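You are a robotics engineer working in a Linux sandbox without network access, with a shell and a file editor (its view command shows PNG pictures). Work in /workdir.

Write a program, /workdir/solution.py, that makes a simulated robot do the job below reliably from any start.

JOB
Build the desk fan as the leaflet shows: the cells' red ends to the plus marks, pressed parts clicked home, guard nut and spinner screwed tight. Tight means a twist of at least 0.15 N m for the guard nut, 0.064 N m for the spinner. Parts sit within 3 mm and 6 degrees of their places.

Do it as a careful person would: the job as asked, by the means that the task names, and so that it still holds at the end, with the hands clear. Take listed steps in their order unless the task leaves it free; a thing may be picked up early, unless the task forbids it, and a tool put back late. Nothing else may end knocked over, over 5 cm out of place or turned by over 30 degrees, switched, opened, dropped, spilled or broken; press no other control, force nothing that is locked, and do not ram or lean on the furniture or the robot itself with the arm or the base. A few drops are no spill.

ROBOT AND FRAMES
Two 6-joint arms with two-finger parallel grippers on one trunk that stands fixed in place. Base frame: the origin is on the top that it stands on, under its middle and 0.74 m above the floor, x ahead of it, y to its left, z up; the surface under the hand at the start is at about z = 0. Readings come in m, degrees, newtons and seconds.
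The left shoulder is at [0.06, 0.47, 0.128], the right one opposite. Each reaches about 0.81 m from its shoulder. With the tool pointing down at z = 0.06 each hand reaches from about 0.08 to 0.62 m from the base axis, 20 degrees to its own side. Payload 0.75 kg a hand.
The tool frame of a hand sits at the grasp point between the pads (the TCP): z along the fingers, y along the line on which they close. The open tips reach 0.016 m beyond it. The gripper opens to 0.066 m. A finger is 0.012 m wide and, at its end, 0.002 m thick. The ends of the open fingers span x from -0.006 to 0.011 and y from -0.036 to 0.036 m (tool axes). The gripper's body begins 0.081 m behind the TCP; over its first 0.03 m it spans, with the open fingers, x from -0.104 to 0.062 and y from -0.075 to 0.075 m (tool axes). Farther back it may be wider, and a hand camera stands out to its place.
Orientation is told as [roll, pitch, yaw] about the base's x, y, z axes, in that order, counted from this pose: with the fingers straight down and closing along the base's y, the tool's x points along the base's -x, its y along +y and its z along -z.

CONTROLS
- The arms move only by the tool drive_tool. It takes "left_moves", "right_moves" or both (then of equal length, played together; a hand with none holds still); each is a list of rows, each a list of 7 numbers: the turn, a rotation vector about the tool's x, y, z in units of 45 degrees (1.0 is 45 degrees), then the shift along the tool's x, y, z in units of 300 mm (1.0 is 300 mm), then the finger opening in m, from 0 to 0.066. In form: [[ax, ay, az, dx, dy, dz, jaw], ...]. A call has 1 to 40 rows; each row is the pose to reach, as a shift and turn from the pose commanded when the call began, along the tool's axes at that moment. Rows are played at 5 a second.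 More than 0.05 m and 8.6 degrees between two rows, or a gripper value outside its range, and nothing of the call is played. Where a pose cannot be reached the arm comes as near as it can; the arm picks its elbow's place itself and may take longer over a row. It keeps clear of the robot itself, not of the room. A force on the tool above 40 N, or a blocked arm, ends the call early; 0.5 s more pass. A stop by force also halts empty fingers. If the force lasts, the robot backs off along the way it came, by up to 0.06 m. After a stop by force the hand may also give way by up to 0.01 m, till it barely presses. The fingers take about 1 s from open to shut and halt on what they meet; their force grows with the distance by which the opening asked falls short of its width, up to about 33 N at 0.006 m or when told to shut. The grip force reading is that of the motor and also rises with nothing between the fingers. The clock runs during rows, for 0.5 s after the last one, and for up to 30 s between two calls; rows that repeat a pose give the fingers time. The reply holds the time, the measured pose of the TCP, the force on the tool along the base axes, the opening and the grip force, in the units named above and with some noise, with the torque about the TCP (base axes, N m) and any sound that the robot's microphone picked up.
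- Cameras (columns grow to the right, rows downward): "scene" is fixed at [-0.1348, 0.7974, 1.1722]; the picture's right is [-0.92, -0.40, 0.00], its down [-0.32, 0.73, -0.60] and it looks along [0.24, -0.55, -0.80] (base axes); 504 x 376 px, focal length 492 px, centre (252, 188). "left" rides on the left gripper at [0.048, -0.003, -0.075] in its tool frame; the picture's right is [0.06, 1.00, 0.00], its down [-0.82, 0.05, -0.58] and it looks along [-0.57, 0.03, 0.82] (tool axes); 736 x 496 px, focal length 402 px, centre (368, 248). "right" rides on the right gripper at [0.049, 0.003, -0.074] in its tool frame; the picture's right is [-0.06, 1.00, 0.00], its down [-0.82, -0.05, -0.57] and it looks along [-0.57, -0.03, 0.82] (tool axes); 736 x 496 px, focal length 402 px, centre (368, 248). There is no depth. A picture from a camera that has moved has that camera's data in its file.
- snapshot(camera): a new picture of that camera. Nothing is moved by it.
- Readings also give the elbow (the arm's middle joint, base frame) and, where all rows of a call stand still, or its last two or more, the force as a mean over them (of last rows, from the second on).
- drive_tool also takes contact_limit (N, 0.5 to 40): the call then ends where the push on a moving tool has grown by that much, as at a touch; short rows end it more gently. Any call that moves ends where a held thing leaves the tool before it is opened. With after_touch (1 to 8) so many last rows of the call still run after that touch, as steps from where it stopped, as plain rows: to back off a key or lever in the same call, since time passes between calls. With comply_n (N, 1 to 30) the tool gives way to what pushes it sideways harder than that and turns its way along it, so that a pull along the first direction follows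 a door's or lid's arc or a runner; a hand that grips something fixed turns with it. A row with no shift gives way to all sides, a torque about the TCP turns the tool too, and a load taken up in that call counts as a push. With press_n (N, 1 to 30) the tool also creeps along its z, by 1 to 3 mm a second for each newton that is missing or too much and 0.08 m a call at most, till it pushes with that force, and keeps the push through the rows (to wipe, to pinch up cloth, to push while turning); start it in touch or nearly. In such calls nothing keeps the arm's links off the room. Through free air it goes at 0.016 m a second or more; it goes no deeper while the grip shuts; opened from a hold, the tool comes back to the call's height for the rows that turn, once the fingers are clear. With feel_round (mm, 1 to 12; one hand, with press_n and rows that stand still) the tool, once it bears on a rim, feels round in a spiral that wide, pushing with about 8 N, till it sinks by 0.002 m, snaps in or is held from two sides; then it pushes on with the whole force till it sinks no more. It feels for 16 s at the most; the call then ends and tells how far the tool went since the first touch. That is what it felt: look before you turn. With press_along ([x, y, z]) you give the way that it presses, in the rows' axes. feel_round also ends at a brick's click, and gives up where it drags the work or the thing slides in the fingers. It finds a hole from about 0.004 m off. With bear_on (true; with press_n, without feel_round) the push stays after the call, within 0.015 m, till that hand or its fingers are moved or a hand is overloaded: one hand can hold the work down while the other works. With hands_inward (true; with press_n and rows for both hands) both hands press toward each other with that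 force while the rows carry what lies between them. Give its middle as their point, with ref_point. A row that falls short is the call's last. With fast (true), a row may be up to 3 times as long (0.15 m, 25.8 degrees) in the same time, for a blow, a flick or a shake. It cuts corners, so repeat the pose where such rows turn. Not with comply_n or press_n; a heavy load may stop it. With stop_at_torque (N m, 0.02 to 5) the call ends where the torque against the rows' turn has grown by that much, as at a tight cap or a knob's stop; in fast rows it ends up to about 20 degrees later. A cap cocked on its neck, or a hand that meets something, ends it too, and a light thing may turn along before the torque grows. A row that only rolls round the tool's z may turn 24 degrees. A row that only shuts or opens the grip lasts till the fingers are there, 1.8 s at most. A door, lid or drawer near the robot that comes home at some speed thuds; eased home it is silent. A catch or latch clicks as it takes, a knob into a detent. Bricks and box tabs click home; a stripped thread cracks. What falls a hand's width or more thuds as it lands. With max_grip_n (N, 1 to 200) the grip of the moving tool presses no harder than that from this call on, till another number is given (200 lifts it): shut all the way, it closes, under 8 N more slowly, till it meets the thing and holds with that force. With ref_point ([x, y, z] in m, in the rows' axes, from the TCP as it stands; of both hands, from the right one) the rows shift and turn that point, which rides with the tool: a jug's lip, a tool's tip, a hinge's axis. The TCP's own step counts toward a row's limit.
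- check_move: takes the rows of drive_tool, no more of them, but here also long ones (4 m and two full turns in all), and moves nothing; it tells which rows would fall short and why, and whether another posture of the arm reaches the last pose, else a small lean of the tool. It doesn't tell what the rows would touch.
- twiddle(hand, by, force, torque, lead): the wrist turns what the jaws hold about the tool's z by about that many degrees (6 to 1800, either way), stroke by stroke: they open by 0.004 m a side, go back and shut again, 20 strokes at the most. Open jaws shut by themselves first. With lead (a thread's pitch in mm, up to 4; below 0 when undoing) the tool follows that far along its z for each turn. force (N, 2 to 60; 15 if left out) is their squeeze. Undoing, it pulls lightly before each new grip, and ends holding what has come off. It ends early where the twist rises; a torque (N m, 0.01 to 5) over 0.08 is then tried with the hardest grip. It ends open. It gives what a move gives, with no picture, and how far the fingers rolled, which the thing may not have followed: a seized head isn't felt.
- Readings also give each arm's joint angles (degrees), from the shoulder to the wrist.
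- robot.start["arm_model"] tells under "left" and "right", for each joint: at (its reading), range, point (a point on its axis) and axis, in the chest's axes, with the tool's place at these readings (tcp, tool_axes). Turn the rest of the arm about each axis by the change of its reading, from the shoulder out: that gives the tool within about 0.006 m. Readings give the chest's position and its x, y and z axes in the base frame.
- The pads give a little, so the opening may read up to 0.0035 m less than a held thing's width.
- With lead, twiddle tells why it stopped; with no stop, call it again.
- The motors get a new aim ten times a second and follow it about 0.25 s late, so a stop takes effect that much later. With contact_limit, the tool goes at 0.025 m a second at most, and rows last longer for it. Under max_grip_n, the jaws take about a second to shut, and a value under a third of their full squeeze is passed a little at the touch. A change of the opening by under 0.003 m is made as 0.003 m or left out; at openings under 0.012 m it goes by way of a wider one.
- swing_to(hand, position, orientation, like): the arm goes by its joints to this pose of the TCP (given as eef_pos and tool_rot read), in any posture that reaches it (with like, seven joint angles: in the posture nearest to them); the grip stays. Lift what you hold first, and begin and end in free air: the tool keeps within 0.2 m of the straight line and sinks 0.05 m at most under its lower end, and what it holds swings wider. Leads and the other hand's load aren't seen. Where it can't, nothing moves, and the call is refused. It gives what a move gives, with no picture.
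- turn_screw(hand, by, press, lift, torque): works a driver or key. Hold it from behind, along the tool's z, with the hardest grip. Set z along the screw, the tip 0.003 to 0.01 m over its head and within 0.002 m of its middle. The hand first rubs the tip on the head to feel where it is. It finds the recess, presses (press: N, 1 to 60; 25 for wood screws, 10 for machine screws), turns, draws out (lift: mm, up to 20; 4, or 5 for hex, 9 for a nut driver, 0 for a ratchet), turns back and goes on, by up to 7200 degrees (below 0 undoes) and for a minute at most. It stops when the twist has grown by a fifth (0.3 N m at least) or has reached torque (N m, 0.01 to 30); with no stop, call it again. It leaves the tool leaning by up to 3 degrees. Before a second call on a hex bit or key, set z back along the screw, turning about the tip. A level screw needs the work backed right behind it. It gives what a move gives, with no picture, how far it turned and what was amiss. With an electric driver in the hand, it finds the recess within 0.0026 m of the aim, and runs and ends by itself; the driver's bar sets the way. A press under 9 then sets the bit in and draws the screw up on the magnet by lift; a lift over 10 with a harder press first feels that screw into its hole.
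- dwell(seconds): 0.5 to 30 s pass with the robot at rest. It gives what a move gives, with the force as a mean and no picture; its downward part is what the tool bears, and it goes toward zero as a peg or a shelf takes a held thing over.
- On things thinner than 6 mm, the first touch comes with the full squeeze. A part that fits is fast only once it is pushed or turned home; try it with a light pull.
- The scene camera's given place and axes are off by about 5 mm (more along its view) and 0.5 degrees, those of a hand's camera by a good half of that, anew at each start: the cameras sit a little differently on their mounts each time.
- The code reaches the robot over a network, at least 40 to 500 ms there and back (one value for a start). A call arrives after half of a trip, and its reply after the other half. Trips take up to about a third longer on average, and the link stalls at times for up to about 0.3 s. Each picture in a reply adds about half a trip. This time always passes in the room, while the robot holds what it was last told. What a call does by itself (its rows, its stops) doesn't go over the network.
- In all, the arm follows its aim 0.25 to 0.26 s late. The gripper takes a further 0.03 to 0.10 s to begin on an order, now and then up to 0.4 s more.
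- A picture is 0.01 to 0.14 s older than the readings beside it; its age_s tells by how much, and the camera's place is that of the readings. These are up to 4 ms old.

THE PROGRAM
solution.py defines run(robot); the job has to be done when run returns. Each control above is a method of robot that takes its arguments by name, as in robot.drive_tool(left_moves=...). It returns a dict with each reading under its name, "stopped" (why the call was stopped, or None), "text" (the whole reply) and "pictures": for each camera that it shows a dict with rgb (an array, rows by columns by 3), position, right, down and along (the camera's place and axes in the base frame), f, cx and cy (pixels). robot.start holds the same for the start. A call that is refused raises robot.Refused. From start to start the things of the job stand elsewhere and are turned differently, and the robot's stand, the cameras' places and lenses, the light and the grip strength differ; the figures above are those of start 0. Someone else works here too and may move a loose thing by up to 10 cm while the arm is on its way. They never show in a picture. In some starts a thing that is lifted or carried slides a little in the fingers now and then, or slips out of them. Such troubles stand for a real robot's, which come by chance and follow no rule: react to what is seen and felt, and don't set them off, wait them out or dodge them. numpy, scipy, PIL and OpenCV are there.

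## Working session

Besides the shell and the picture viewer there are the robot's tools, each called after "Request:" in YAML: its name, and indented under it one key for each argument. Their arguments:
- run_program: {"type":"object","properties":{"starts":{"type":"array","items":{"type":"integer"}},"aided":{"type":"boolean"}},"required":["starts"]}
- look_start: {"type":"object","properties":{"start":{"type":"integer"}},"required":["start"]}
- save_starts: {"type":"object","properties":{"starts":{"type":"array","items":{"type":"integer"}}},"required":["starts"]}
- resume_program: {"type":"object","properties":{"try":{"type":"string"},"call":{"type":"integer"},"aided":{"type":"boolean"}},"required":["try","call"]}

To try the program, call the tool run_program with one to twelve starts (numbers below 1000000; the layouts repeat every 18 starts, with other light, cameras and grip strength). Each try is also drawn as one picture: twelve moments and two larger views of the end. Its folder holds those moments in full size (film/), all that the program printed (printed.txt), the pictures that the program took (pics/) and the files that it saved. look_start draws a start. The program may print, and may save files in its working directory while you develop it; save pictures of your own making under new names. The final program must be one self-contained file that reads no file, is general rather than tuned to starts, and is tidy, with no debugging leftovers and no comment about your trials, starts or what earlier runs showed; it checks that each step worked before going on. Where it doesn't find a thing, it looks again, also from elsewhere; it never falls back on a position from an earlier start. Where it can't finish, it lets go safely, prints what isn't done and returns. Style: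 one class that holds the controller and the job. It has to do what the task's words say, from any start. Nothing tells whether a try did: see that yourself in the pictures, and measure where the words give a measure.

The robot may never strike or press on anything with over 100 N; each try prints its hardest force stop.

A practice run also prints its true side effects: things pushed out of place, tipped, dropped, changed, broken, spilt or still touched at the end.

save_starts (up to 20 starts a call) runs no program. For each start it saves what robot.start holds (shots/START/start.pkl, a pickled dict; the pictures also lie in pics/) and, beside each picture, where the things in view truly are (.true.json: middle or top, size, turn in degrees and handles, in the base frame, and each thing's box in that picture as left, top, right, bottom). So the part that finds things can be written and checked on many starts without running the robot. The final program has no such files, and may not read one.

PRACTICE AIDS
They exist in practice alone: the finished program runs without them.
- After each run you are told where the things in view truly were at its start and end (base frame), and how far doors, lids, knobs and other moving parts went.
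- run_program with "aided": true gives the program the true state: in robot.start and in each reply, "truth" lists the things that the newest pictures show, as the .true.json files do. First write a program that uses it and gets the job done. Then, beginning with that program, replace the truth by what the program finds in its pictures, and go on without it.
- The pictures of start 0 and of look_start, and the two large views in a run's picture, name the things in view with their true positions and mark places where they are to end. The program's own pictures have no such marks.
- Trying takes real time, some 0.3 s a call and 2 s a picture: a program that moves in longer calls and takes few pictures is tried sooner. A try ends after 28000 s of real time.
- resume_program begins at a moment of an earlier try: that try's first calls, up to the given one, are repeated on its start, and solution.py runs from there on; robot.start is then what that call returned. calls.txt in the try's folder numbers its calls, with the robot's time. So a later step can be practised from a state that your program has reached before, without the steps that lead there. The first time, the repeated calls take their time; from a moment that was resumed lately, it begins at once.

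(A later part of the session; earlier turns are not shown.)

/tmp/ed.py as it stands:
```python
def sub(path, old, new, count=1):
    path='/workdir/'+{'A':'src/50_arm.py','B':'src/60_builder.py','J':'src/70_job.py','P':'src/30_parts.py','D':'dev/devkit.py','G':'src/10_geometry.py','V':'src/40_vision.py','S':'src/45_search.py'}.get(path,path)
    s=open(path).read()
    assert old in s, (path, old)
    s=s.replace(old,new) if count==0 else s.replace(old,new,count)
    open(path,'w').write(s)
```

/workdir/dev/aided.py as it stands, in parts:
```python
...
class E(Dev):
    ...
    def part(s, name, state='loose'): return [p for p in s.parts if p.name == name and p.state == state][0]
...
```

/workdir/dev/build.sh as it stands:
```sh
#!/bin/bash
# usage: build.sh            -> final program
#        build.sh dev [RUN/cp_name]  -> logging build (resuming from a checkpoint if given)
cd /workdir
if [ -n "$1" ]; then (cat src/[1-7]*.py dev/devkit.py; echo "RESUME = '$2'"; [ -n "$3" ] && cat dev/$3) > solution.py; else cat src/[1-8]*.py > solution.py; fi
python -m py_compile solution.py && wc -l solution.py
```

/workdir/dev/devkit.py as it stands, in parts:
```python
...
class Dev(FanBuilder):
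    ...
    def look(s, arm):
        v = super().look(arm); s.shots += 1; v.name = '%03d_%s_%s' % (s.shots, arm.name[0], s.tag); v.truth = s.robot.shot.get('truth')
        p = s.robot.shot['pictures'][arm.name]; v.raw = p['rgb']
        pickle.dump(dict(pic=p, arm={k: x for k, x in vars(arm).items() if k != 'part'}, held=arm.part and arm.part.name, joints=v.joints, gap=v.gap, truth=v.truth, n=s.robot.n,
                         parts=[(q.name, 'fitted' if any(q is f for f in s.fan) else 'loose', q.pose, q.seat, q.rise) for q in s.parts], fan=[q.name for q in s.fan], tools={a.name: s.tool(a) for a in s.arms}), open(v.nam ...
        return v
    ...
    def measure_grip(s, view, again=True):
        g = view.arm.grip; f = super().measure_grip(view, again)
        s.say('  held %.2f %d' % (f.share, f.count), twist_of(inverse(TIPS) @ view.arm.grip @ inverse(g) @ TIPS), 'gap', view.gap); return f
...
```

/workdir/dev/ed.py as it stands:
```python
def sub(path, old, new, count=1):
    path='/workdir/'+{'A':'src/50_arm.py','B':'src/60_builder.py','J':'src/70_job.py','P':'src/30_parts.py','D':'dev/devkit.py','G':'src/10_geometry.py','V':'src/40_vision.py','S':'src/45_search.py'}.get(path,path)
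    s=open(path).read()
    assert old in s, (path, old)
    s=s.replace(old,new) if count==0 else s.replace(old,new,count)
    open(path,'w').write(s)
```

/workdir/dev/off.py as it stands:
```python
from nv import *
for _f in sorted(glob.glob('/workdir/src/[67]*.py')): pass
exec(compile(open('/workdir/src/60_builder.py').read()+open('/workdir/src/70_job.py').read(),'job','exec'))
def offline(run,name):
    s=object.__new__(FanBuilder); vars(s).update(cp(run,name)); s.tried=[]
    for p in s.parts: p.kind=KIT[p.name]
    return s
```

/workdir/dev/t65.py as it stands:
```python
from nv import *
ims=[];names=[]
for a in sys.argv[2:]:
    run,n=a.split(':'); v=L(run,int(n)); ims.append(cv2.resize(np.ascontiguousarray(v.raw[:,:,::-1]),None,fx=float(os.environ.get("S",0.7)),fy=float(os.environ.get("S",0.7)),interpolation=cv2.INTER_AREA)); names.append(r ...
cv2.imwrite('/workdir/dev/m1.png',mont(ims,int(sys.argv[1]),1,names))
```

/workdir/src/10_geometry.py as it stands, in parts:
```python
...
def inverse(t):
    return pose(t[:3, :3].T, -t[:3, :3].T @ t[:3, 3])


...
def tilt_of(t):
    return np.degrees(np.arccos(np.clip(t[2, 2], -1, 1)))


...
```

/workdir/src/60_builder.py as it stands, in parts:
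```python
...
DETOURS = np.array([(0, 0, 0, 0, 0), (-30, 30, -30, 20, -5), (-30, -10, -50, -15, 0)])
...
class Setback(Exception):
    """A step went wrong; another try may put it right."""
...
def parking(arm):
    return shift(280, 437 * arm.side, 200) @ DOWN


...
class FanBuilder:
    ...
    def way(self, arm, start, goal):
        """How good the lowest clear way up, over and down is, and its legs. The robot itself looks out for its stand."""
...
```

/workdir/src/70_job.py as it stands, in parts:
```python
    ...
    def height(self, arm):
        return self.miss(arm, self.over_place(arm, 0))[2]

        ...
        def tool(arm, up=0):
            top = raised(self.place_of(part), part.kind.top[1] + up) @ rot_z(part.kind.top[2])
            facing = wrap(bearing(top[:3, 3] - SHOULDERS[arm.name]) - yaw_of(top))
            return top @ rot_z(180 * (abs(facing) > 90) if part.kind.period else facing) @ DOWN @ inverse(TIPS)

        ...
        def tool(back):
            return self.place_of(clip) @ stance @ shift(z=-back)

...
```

```bash
cd /workdir/dev; cat > e.py <<'E'
from ed import sub
sub('J','if points[:, 2].min() < 3 and part.name != "foot" else []','if points[:, 2].min() < 6 and part.name != "foot" else []')
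sub('S','min(gaps) < 4 and not any(','min(gaps) < 6 and not any(')
sub('J','''        self.tried = []
        for attempt in range(12):
            try:''','''        self.tried, self.holdups, last_sweep = [], 0, self.sweeps + len(DETOURS)
        for attempt in takewhile(lambda _: self.sweeps < last_sweep, range(12)):
            try:''')
sub('B','self.site, self.last_seen, self.clicks, self.sweeps = None, None, 0, 0','self.site, self.last_seen, self.clicks, self.sweeps, self.holdups = None, None, 0, 0, 0')
sub('B','''            raise Setback(f"the {arm.name} arm was held up on its way")''','''            self.holdups += 1
            raise Setback(f"the {arm.name} arm was held up on its way")''')
sub('B','''Where it is tight, it goes round by its own side."""''','''Where it is tight, or after a holdup, it goes round by its own side."""''')
sub('B','''        if worth < -10:
            out, back = self.way(arm, self.tool(arm), parking(arm)), self.way(arm, parking(arm), goal)
            if min(out[0], back[0]) > worth + 4:''','''        if worth < -10 or self.holdups % 2:
            out, back = self.way(arm, self.tool(arm), parking(arm)), self.way(arm, parking(arm), goal)
            if min(out[0], back[0]) > worth + 4 - 10 * (self.holdups % 2):''')
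sub('J','''                if len(spots) == 10:
                    break
        return spots''','''                if len(spots) == 10:
                    break
        return sorted(spots, key=lambda spot: -spot[0, 3]) if self.holdups else spots''')
sub('J','''"""Some clear places for the part, within easy reach and not far from where it is."""''','''"""Some clear places for the part, near it and within easy reach. After a holdup, the farthest ahead come first."""''')
sub('J','''        home = self.clicks > clicks
        if sort.force > 10 and not home:
            with suppress(Setback):
                self.measure_grip(self.look(arm))
        if not home and self.height(arm) > sort.stall:''','''        home, grip = self.clicks > clicks, arm.grip
        if sort.force > 10 and not home:
            with suppress(Setback):
                self.measure_grip(self.look(arm))
        if not home and (self.height(arm) > sort.stall or tilt_of(inverse(grip) @ arm.grip) > 6):''')
sub('G','from itertools import chain, product','from itertools import chain, product, takewhile')
E
python e.py; sed -i 's/s.tried=\[\]/s.tried=[]; s.holdups=0/' off.py; head -16 ../src/10_geometry.py; cd ../runs; grep -E "FOUND|DROPPED" 038_start385/dev.txt | sed -n 5,7p | cut -c1-150; cd ../dev; n=$(grep "DROPPED yoke" ../runs/038_start385/dev.txt | sed -E 's/.* p([0-9]+)\].*/\1/'); S=0.5 python t65.py 4 038_start385:$((n+1)) 038_start385:$((n+2)) 038_start385:$((n+3)) 038_start385:$((n+4))
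```

```text
"""Builds the desk fan with two arms, guided by the hand cameras.

Lengths are in mm and angles in degrees, unless a name says otherwise. A pose is a 4 x 4 matrix.
"""
from contextlib import suppress
from itertools import chain, product, takewhile
from types import SimpleNamespace

import cv2
import numpy as np
from scipy.ndimage import gaussian_filter, map_coordinates, maximum_filter
from scipy.spatial import ConvexHull
from scipy.spatial.transform import Rotation

# ---------------------------------------------------------------- poses

[499 t815 r1245 p102] DROPPED yoke [ -2. -42.  66.]
[584 t1212 r1901 p142] FOUND cell [259.  56.  20.] tilt 0 ([0.251, 0.057, 0.02], 16)
[670 t1620 r2576 p182] FOUND cell [259.  56.  20.] tilt 0 ([0.251, 0.057, 0.02], 16)
```

```bash
cd /workdir/dev; rm -rf src_039; cp -r ../src src_039; ./build.sh dev
```

```text
2579 solution.py
```

Request:
run_program:
  starts: [387,388,389,391,394,395,396,400,401,404]
  aided: true

```text
start 387: the program ran to its end; ended at 1941 s after 1027 calls; force stops 0; side effects: none; picture: runs/039_start387/film.png
truly, at the start (base frame, m): weighted foot middle [0.365, 0.026, 0.017], turned -98.0 degrees; back guard middle [0.465, 0.205, 0.022], turned -90.0 degrees; three-blade propeller middle [0.561, 0.434, 0.01], turned 77.0 degrees; front guard middle [0.437, -0.183, 0.021], turned -92.0 degrees; long cell middle [0.299, 0.409, 0.009], turned 176.0 degrees; long cell middle [0.351, 0.261, 0.009], turned 179.0 degrees; battery lid middle [0.217, 0.074, 0.009], turned 4.0 degrees; speed knob middle [0.224, 0.145, 0.007], turned 136.0 degrees; yoke middle [0.224, -0.126, 0.029], turned -4.0 degrees; motor pod middle [0.376, -0.458, 0.044], turned -30.0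 degrees; guard nut middle [0.536, -0.329, 0.006], turned 59.0 degrees; spinner middle [0.307, -0.192, 0.008], turned -138.0 degrees; rim clip middle [0.49, -0.053, 0.007], turned 107.0 degrees; centre cap middle [0.444, -0.328, 0.005], turned -131.0 degrees; long cell rest middle [0.325, 0.155, 0.004], turned -90.0 degrees; yoke rest middle [0.325, -0.115, 0.006], turned -90.0 degrees
truly, at the end (base frame, m): weighted foot middle [0.235, 0.035, 0.017], turned 179.0 degrees; back guard middle [0.234, 0.002, 0.114], turned 179.0 degrees; three-blade propeller middle [0.231, 0.004, 0.119], turned 61.0 degrees; front guard middle [0.234, 0.002, 0.145], turned -1.0 degrees; battery lid middle [0.235, 0.065, 0.024], turned -1.0 degrees; speed knob middle [0.186, -0.018, 0.029], turned 117.0 degrees; yoke middle [0.234, 0.002, 0.05], turned -1.0 degrees; motor pod middle [0.234, 0.002, 0.092], turned -1.0 degrees; guard nut middle [0.234, 0.002, 0.101], turned 74.0 degrees; spinner middle [0.234, 0.002, 0.137], turned -111.0 degrees; rim clip middle [0.311, 0.002, 0.135], turned -169.0 degrees; rim clip middle [0.157, 0.003, 0.135], turned 66.0 degrees; centre cap middle [0.234, 0.002, 0.165], turned -71.0 degrees; scent pad middle [0.36, 0.53, 0.005], turned -90.0 degrees; speed wheel middle [0.36, 0.6, 0.006], turned -90.0 degrees; scent cap middle [0.415, 0.565, 0.007], turned -90.0 degrees
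The fan is built.

start 388: the program ran to its end; ended at 1960 s after 1184 calls; force stops 0; side effects: none; picture: runs/039_start388/film.png
truly, at the start (base frame, m): weighted foot middle [0.435, 0.082, 0.017], turned -80.0 degrees; back guard middle [0.465, 0.255, 0.022], turned -90.0 degrees; three-blade propeller middle [0.522, 0.424, 0.01], turned 101.0 degrees; front guard middle [0.456, -0.109, 0.021], turned 91.0 degrees; long cell middle [0.352, 0.294, 0.009], turned -32.0 degrees; long cell middle [0.282, 0.013, 0.009], turned -90.0 degrees; battery lid middle [0.257, 0.436, 0.009], turned 24.0 degrees; speed knob middle [0.383, 0.423, 0.007], turned -23.0 degrees; yoke middle [0.211, 0.187, 0.029], turned -35.0 degrees; motor pod middle [0.627, -0.21, 0.044], turned 14.0 degrees; guard nut middle [0.234, -0.046, 0.006], turned -103.0 degrees; spinner middle [0.47, -0.302, 0.008], turned -158.0 degrees; rim clip middle [0.379, -0.417, 0.007], turned 3.0 degrees; rim clip middle [0.291, -0.282, 0.007], turned -53.0 degrees; centre cap middle [0.265, -0.143, 0.005], turned 121.0 degrees; long cell rest middle [0.325, 0.205, 0.004], turned -90.0 degrees
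truly, at the end (base frame, m): weighted foot middle [0.24, 0.035, 0.017], turned 179.0 degrees; back guard middle [0.24, 0.002, 0.114], turned 179.0 degrees; three-blade propeller middle [0.243, 0.004, 0.119], turned -61.0 degrees; front guard middle [0.239, 0.002, 0.145], turned -1.0 degrees; battery lid middle [0.24, 0.065, 0.024], turned -1.0 degrees; speed knob middle [0.191, -0.018, 0.029], turned -101.0 degrees; yoke middle [0.239, 0.002, 0.05], turned -1.0 degrees; motor pod middle [0.239, 0.002, 0.092], turned -1.0 degrees; guard nut middle [0.239, 0.002, 0.101], turned -148.0 degrees; spinner middle [0.239, 0.002, 0.137], turned -113.0 degrees; rim clip middle [0.317, 0.001, 0.135], turned 3.0 degrees; rim clip middle [0.163, 0.003, 0.135], turned -93.0 degrees; centre cap middle [0.239, 0.002, 0.165], turned 137.0 degrees; scent cap middle [0.415, 0.615, 0.007], turned -90.0 degrees; long cell rest middle [0.325, 0.205, 0.004], turned -90.0 degrees; back grille middle [0.495, 0.63, 0.015], turned -90.0 degrees
Trouble with fitting the second cell: the cell is not where it was.
Trouble with fitting the second cell: the cell does not go in.
Trouble with fitting the second cell: the cell does not go in.
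The fan is built.

start 389: the program ran to its end; ended at 1747 s after 1026 calls; force stops 0; side effects: none; picture: runs/039_start389/film.png
truly, at the start (base frame, m): weighted foot middle [0.384, 0.011, 0.017], turned -90.0 degrees; back guard middle [0.455, 0.238, 0.022], turned -88.0 degrees; three-blade propeller middle [0.547, 0.448, 0.01], turned 36.0 degrees; front guard middle [0.451, -0.173, 0.021], turned -97.0 degrees; long cell middle [0.493, -0.017, 0.009], turned -98.0 degrees; long cell middle [0.181, 0.067, 0.009], turned -22.0 degrees; battery lid middle [0.206, 0.356, 0.009], turned 23.0 degrees; speed knob middle [0.268, 0.221, 0.007], turned -177.0 degrees; yoke middle [0.41, -0.319, 0.029], turned -106.0 degrees; motor pod middle [0.211, -0.278, 0.044], turned -71.0 degrees; guard nut middle [0.228, -0.384, 0.006], turned -164.0 degrees; spinner middle [0.305, -0.27, 0.008], turned -120.0 degrees; rim clip middle [0.328, -0.228, 0.007], turned -12.0 degrees; rim clip middle [0.574, -0.257, 0.007], turned -91.0 degrees; centre cap middle [0.566, -0.335, 0.005], turned -148.0 degrees; long cell rest middle [0.325, 0.155, 0.004], turned -90.0 degrees
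truly, at the end (base frame, m): weighted foot middle [0.23, -0.05, 0.017], turned 0.0 degrees; back guard middle [0.23, -0.018, 0.114], turned 180.0 degrees; three-blade propeller middle [0.233, -0.02, 0.119], turned -120.0 degrees; front guard middle [0.229, -0.018, 0.145], turned 180.0 degrees; battery lid middle [0.23, -0.08, 0.024], turned -180.0 degrees; speed knob middle [0.278, 0.004, 0.029], turned -179.0 degrees; yoke middle [0.23, -0.017, 0.05], turned -180.0 degrees; motor pod middle [0.23, -0.017, 0.092], turned -180.0 degrees; guard nut middle [0.23, -0.017, 0.101], turned -112.0 degrees; spinner middle [0.23, -0.017, 0.137], turned -147.0 degrees; rim clip middle [0.307, -0.018, 0.135], turned -53.0 degrees; rim clip middle [0.153, -0.017, 0.135], turned -112.0 degrees; centre cap middle [0.229, -0.018, 0.165], turned -87.0 degrees; scent pad middle [0.36, 0.53, 0.005], turned -90.0 degrees; speed wheel middle [0.36, 0.6, 0.006], turned -90.0 degrees; scent cap middle [0.415, 0.565, 0.007], turned -90.0 degrees
The fan is built.

start 391: the program ran to its end; ended at 1701 s after 993 calls; force stops 0; side effects: none; picture: runs/039_start391/film.png
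truly, at the start (base frame, m): weighted foot middle [0.403, 0.028, 0.017], turned -98.0 degrees; back guard middle [0.451, 0.209, 0.022], turned -87.0 degrees; three-blade propeller middle [0.513, 0.402, 0.01], turned 150.0 degrees; front guard middle [0.452, -0.17, 0.021], turned -89.0 degrees; long cell middle [0.197, -0.003, 0.009], turned -37.0 degrees; long cell middle [0.282, 0.425, 0.009], turned 131.0 degrees; battery lid middle [0.198, 0.292, 0.009], turned 109.0 degrees; speed knob middle [0.254, 0.17, 0.007], turned 73.0 degrees; yoke middle [0.244, -0.125, 0.029], turned 135.0 degrees; motor pod middle [0.13, -0.173, 0.044], turned 39.0 degrees; guard nut middle [0.568, -0.248, 0.006], turned -97.0 degrees; spinner middle [0.251, -0.212, 0.008], turned -19.0 degrees; rim clip middle [0.296, -0.459, 0.007], turned 50.0 degrees; rim clip middle [0.414, -0.477, 0.007], turned -136.0 degrees; centre cap middle [0.429, -0.312, 0.005], turned -152.0 degrees; long cell rest middle [0.325, 0.155, 0.004], turned -90.0 degrees
truly, at the end (base frame, m): weighted foot middle [0.238, 0.039, 0.017], turned 179.0 degrees; back guard middle [0.237, 0.006, 0.114], turned 180.0 degrees; three-blade propeller middle [0.237, 0.002, 0.119], turned 180.0 degrees; front guard middle [0.237, 0.006, 0.145], turned 0.0 degrees; battery lid middle [0.238, 0.069, 0.024], turned 179.0 degrees; speed knob middle [0.189, -0.015, 0.029], turned 34.0 degrees; yoke middle [0.238, 0.006, 0.05], turned -1.0 degrees; motor pod middle [0.238, 0.006, 0.092], turned 0.0 degrees; guard nut middle [0.238, 0.006, 0.101], turned 13.0 degrees; spinner middle [0.238, 0.006, 0.137], turned -35.0 degrees; rim clip middle [0.16, 0.006, 0.135], turned 49.0 degrees; rim clip middle [0.314, 0.006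, 0.135], turned -137.0 degrees; centre cap middle [0.237, 0.006, 0.165], turned -91.0 degrees; scent pad middle [0.36, 0.53, 0.005], turned -90.0 degrees; speed wheel middle [0.36, 0.6, 0.006], turned -90.0 degrees; scent cap middle [0.415, 0.565, 0.007], turned -90.0 degrees
Trouble with fitting the nut: the nut is not where it was.
The fan is built.

start 394: the program ran to its end; ended at 1721 s after 1019 calls; force stops 0; side effects: none; picture: runs/039_start394/film.png
truly, at the start (base frame, m): weighted foot middle [0.444, 0.002, 0.017], turned -93.0 degrees; back guard middle [0.465, 0.205, 0.022], turned -90.0 degrees; three-blade propeller middle [0.509, 0.446, 0.01], turned -45.0 degrees; front guard middle [0.438, -0.193, 0.021], turned -95.0 degrees; long cell middle [0.198, 0.238, 0.009], turned -69.0 degrees; long cell middle [0.19, 0.138, 0.009], turned 165.0 degrees; battery lid middle [0.18, -0.006, 0.009], turned 5.0 degrees; speed knob middle [0.323, 0.005, 0.007], turned -126.0 degrees; yoke middle [0.169, -0.218, 0.029], turned -68.0 degrees; motor pod middle [0.238, -0.119, 0.044], turned -22.0 degrees; guard nut middle [0.292, -0.344, 0.006], turned 60.0 degrees; spinner middle [0.208, -0.305, 0.008], turned 3.0 degrees; rim clip middle [0.494, -0.351, 0.007], turned -137.0 degrees; rim clip middle [0.238, -0.213, 0.007], turned 107.0 degrees; centre cap middle [0.604, -0.264, 0.005], turned 13.0 degrees; long cell rest middle [0.325, 0.155, 0.004], turned -90.0 degrees
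truly, at the end (base frame, m): weighted foot middle [0.223, 0.03, 0.017], turned 180.0 degrees; back guard middle [0.223, -0.003, 0.114], turned 180.0 degrees; three-blade propeller middle [0.227, -0.001, 0.119], turned -60.0 degrees; front guard middle [0.223, -0.003, 0.145], turned 180.0 degrees; battery lid middle [0.223, 0.06, 0.024], turned 0.0 degrees; speed knob middle [0.175, -0.024, 0.029], turned -165.0 degrees; yoke middle [0.223, -0.003, 0.05], turned 180.0 degrees; motor pod middle [0.223, -0.003, 0.092], turned 0.0 degrees; guard nut middle [0.223, -0.003, 0.101], turned 114.0 degrees; spinner middle [0.223, -0.003, 0.137], turned -9.0 degrees; rim clip middle [0.3, -0.004, 0.135], turned -158.0 degrees; rim clip middle [0.146, -0.003, 0.135], turned 46.0 degrees; centre cap middle [0.223, -0.003, 0.165], turned 75.0 degrees; back grille middle [0.495, 0.58, 0.015], turned -90.0 degrees; long cell rest middle [0.325, 0.155, 0.004], turned -90.0 degrees; yoke rest middle [0.325, -0.115, 0.006], turned -90.0 degrees
The fan is built.

start 395: the program ran to its end; ended at 1712 s after 987 calls; force stops 0; side effects: none; picture: runs/039_start395/film.png
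truly, at the start (base frame, m): weighted foot middle [0.365, 0.07, 0.017], turned -4.0 degrees; back guard middle [0.403, 0.256, 0.022], turned -87.0 degrees; three-blade propeller middle [0.579, 0.425, 0.01], turned -173.0 degrees; front guard middle [0.403, -0.118, 0.021], turned -84.0 degrees; long cell middle [0.225, 0.397, 0.009], turned 168.0 degrees; long cell middle [0.325, 0.455, 0.009], turned 173.0 degrees; battery lid middle [0.164, 0.065, 0.009], turned -140.0 degrees; speed knob middle [0.17, 0.288, 0.007], turned 14.0 degrees; yoke middle [0.182, 0.154, 0.029], turned 159.0 degrees; motor pod middle [0.126, -0.05, 0.044], turned -1.0 degrees; guard nut middle [0.563, -0.187, 0.006], turned -125.0 degrees; spinner middle [0.42, -0.298, 0.008], turned -72.0 degrees; rim clip middle [0.463, -0.273, 0.007], turned 68.0 degrees; rim clip middle [0.276, -0.141, 0.007], turned 153.0 degrees; centre cap middle [0.272, -0.203, 0.005], turned 99.0 degrees; long cell rest middle [0.275, 0.205, 0.004], turned -90.0 degrees
truly, at the end (base frame, m): weighted foot middle [0.239, 0.04, 0.017], turned 180.0 degrees; back guard middle [0.238, 0.007, 0.114], turned 179.0 degrees; three-blade propeller middle [0.234, 0.009, 0.119], turned 61.0 degrees; front guard middle [0.238, 0.007, 0.145], turned -1.0 degrees; battery lid middle [0.239, 0.07, 0.024], turned 0.0 degrees; speed knob middle [0.19, -0.014, 0.029], turned -7.0 degrees; yoke middle [0.238, 0.007, 0.05], turned 180.0 degrees; motor pod middle [0.238, 0.007, 0.092], turned 180.0 degrees; guard nut middle [0.238, 0.007, 0.101], turned -92.0 degrees; spinner middle [0.238, 0.007, 0.137], turned -22.0 degrees; rim clip middle [0.315, 0.006, 0.135], turned -133.0 degrees; rim clip middle [0.161, 0.008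, 0.135], turned 94.0 degrees; centre cap middle [0.238, 0.007, 0.165], turned -140.0 degrees; scent pad middle [0.31, 0.58, 0.005], turned -90.0 degrees; scent cap middle [0.365, 0.615, 0.007], turned -90.0 degrees; speed wheel middle [0.31, 0.65, 0.006], turned -90.0 degrees
The fan is built.

start 396: the program ran to its end; ended at 1918 s after 1029 calls; force stops 0; side effects: none; picture: runs/039_start396/film.png
truly, at the start (base frame, m): weighted foot middle [0.365, 0.078, 0.017], turned -88.0 degrees; back guard middle [0.401, 0.257, 0.022], turned -91.0 degrees; three-blade propeller middle [0.319, 0.436, 0.01], turned 154.0 degrees; front guard middle [0.393, -0.106, 0.021], turned -86.0 degrees; long cell middle [0.202, 0.291, 0.009], turned 166.0 degrees; long cell middle [0.135, 0.03, 0.009], turned 43.0 degrees; battery lid middle [0.15, 0.124, 0.009], turned 155.0 degrees; speed knob middle [0.216, 0.338, 0.007], turned 164.0 degrees; yoke middle [0.155, -0.051, 0.029], turned -52.0 degrees; motor pod middle [0.208, -0.362, 0.044], turned 18.0 degrees; guard nut middle [0.131, -0.199, 0.006], turned -144.0 degrees; spinner middle [0.121, -0.275, 0.008], turned 92.0 degrees; rim clip middle [0.246, -0.142, 0.007], turned 133.0 degrees; rim clip middle [0.465, 0.015, 0.007], turned 144.0 degrees; centre cap middle [0.42, -0.284, 0.005], turned 126.0 degrees; yoke rest middle [0.275, -0.065, 0.006], turned -90.0 degrees
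truly, at the end (base frame, m): weighted foot middle [0.269, 0.035, 0.017], turned -180.0 degrees; back guard middle [0.269, 0.002, 0.114], turned -180.0 degrees; three-blade propeller middle [0.269, -0.002, 0.119], turned 180.0 degrees; front guard middle [0.269, 0.002, 0.145], turned 0.0 degrees; battery lid middle [0.269, 0.065, 0.024], turned 180.0 degrees; speed knob middle [0.221, -0.019, 0.029], turned 123.0 degrees; yoke middle [0.269, 0.002, 0.05], turned 0.0 degrees; motor pod middle [0.269, 0.002, 0.092], turned 180.0 degrees; guard nut middle [0.269, 0.002, 0.101], turned 170.0 degrees; spinner middle [0.269, 0.002, 0.137], turned 72.0 degrees; rim clip middle [0.192, 0.002, 0.135], turned -67.0 degrees; rim clip middle [0.346, 0.002, 0.135], turned -177.0 degrees; centre cap middle [0.269, 0.002, 0.165], turned 166.0 degrees; scent pad middle [0.31, 0.58, 0.005], turned -90.0 degrees; scent cap middle [0.365, 0.615, 0.007], turned -90.0 degrees; speed wheel middle [0.31, 0.65, 0.006], turned -90.0 degrees
The fan is built.

start 400: the program ran to its end; ended at 2141 s after 1077 calls; force stops 0; side effects: none; picture: runs/039_start400/film.png
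truly, at the start (base frame, m): weighted foot middle [0.329, 0.073, 0.017], turned 83.0 degrees; back guard middle [0.415, 0.255, 0.022], turned -90.0 degrees; three-blade propeller middle [0.315, 0.471, 0.01], turned -84.0 degrees; front guard middle [0.382, -0.102, 0.021], turned -86.0 degrees; long cell middle [0.104, 0.201, 0.009], turned 167.0 degrees; long cell middle [0.2, 0.138, 0.009], turned -23.0 degrees; battery lid middle [0.106, 0.285, 0.009], turned -97.0 degrees; speed knob middle [0.442, 0.139, 0.007], turned 112.0 degrees; yoke middle [0.389, -0.25, 0.029], turned -173.0 degrees; motor pod middle [0.298, -0.269, 0.044], turned -111.0 degrees; guard nut middle [0.216, -0.155, 0.006], turned -6.0 degrees; spinner middle [0.384, -0.319, 0.008], turned -83.0 degrees; rim clip middle [0.331, -0.339, 0.007], turned -152.0 degrees; rim clip middle [0.485, -0.206, 0.007], turned -155.0 degrees; centre cap middle [0.547, -0.205, 0.005], turned -38.0 degrees; long cell rest middle [0.275, 0.205, 0.004], turned -90.0 degrees
truly, at the end (base frame, m): weighted foot middle [0.243, 0.034, 0.017], turned 179.0 degrees; back guard middle [0.242, 0.002, 0.114], turned 178.0 degrees; three-blade propeller middle [0.246, 0.003, 0.119], turned -62.0 degrees; front guard middle [0.242, 0.001, 0.145], turned 178.0 degrees; battery lid middle [0.244, 0.064, 0.024], turned -1.0 degrees; yoke middle [0.243, 0.001, 0.05], turned 179.0 degrees; motor pod middle [0.243, 0.001, 0.092], turned 179.0 degrees; guard nut middle [0.243, 0.001, 0.101], turned 7.0 degrees; spinner middle [0.243, 0.001, 0.137], turned -33.0 degrees; rim clip middle [0.319, 0.0, 0.135], turned -17.0 degrees; centre cap middle [0.242, 0.001, 0.165], turned 2.0 degrees; scent cap middle [0.365,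 0.615, 0.007], turned -90.0 degrees; speed wheel middle [0.31, 0.65, 0.006], turned -90.0 degrees; long cell rest middle [0.275, 0.205, 0.004], turned -90.0 degrees; back grille middle [0.445, 0.63, 0.015], turned -90.0 degrees; short cell middle [0.32, 0.725, 0.013], turned -90.0 degrees
Trouble with fitting the cell: the cell does not go in.
Trouble with fitting the cell: the cell slipped out of the fingers.
Trouble with fitting the propeller: the propeller is not where it was.
The fan is built.

start 401: the program ran to its end; ended at 1863 s after 1118 calls; force stops 0; side effects: none; picture: runs/039_start401/film.png
truly, at the start (base frame, m): weighted foot middle [0.15, 0.071, 0.017], turned 6.0 degrees; back guard middle [0.406, 0.25, 0.022], turned -89.0 degrees; three-blade propeller middle [0.326, 0.472, 0.01], turned 87.0 degrees; front guard middle [0.415, -0.115, 0.021], turned -90.0 degrees; long cell middle [0.213, 0.499, 0.009], turned -108.0 degrees; long cell middle [0.181, 0.234, 0.009], turned -121.0 degrees; battery lid middle [0.426, 0.077, 0.009], turned -105.0 degrees; speed knob middle [0.233, 0.382, 0.007], turned -114.0 degrees; yoke middle [0.317, 0.072, 0.029], turned 4.0 degrees; motor pod middle [0.335, -0.258, 0.044], turned -101.0 degrees; guard nut middle [0.599, -0.236, 0.006], turned -115.0 degrees; spinner middle [0.287, -0.392, 0.008], turned 151.0 degrees; rim clip middle [0.549, -0.228, 0.007], turned -178.0 degrees; centre cap middle [0.387, -0.427, 0.005], turned -112.0 degrees; yoke rest middle [0.275, -0.065, 0.006], turned -90.0 degrees; long cell rest middle [0.275, 0.205, 0.004], turned -90.0 degrees
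truly, at the end (base frame, m): weighted foot middle [0.231, 0.035, 0.017], turned -180.0 degrees; back guard middle [0.232, 0.002, 0.114], turned -180.0 degrees; three-blade propeller middle [0.228, 0.004, 0.119], turned 61.0 degrees; front guard middle [0.232, 0.001, 0.145], turned -180.0 degrees; battery lid middle [0.231, 0.065, 0.024], turned 0.0 degrees; speed knob middle [0.183, -0.019, 0.029], turned -172.0 degrees; yoke middle [0.231, 0.002, 0.05], turned -180.0 degrees; motor pod middle [0.231, 0.002, 0.092], turned -180.0 degrees; guard nut middle [0.231, 0.002, 0.101], turned 0.0 degrees; spinner middle [0.231, 0.002, 0.137], turned 137.0 degrees; rim clip middle [0.155, 0.001, 0.135], turned 77.0 degrees; rim clip middle [0.309, 0.002, 0.135], turned 160.0 degrees; centre cap middle [0.232, 0.001, 0.165], turned 71.0 degrees; scent pad middle [0.31, 0.58, 0.005], turned -90.0 degrees; scent cap middle [0.365, 0.615, 0.007], turned -90.0 degrees; speed wheel middle [0.31, 0.65, 0.006], turned -90.0 degrees
Trouble with fitting the cell: the cell is not where it was.
Trouble with fitting the cell: the cell does not go in.
The fan is built.

start 404: the program ran to its end; ended at 1796 s after 1072 calls; force stops 0; side effects: none; picture: runs/039_start404/film.png
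truly, at the start (base frame, m): weighted foot middle [0.373, 0.076, 0.017], turned -4.0 degrees; back guard middle [0.415, 0.255, 0.022], turned -90.0 degrees; three-blade propeller middle [0.373, 0.47, 0.01], turned -154.0 degrees; front guard middle [0.397, -0.116, 0.021], turned 94.0 degrees; long cell middle [0.239, -0.007, 0.009], turned -170.0 degrees; long cell middle [0.096, 0.349, 0.009], turned 115.0 degrees; battery lid middle [0.219, 0.306, 0.009], turned -38.0 degrees; yoke middle [0.097, -0.217, 0.029], turned -6.0 degrees; motor pod middle [0.499, -0.337, 0.044], turned -109.0 degrees; guard nut middle [0.17, -0.169, 0.006], turned 176.0 degrees; spinner middle [0.429, -0.243, 0.008], turned -82.0 degrees; rim clip middle [0.342, -0.38, 0.007], turned -129.0 degrees; rim clip middle [0.359, -0.238, 0.007], turned 120.0 degrees; centre cap middle [0.104, 0.011, 0.005], turned 165.0 degrees; long cell rest middle [0.275, 0.205, 0.004], turned -90.0 degrees; yoke rest middle [0.275, -0.065, 0.006], turned -90.0 degrees
truly, at the end (base frame, m): weighted foot middle [0.253, 0.031, 0.017], turned 179.0 degrees; back guard middle [0.253, -0.001, 0.114], turned 180.0 degrees; three-blade propeller middle [0.253, -0.006, 0.119], turned 179.0 degrees; front guard middle [0.253, -0.001, 0.145], turned 0.0 degrees; battery lid middle [0.254, 0.061, 0.024], turned -1.0 degrees; speed knob middle [0.205, -0.022, 0.029], turned -122.0 degrees; motor pod middle [0.253, -0.002, 0.092], turned 179.0 degrees; guard nut middle [0.253, -0.002, 0.101], turned 153.0 degrees; rim clip middle [0.33, -0.001, 0.135], turned -148.0 degrees; rim clip middle [0.176, -0.001, 0.135], turned -99.0 degrees; centre cap middle [0.253, -0.001, 0.165], turned 28.0 degrees; long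 cell rest middle [0.275, 0.205, 0.004], turned -90.0 degrees; back grille middle [0.445, 0.63, 0.015], turned -90.0 degrees; yoke rest middle [0.275, -0.065, 0.006], turned -90.0 degrees
The fan is built.
```

```bash
cd /workdir; wc -l src/*.py; cat dev/build.sh; diff -r src dev/src_039 && echo same
```

```text
   118 src/10_geometry.py
   144 src/20_solids.py
   244 src/30_parts.py
   234 src/40_vision.py
   324 src/45_search.py
   222 src/50_arm.py
   588 src/60_builder.py
   577 src/70_job.py
     2 src/80_run.py
  2453 total
#!/bin/bash
# usage: build.sh            -> final program
#        build.sh dev [RUN/cp_name]  -> logging build (resuming from a checkpoint if given)
cd /workdir
if [ -n "$1" ]; then (cat src/[1-7]*.py dev/devkit.py; echo "RESUME = '$2'"; [ -n "$3" ] && cat dev/$3) > solution.py; else cat src/[1-8]*.py > solution.py; fi
python -m py_compile solution.py && wc -l solution.py
same
```

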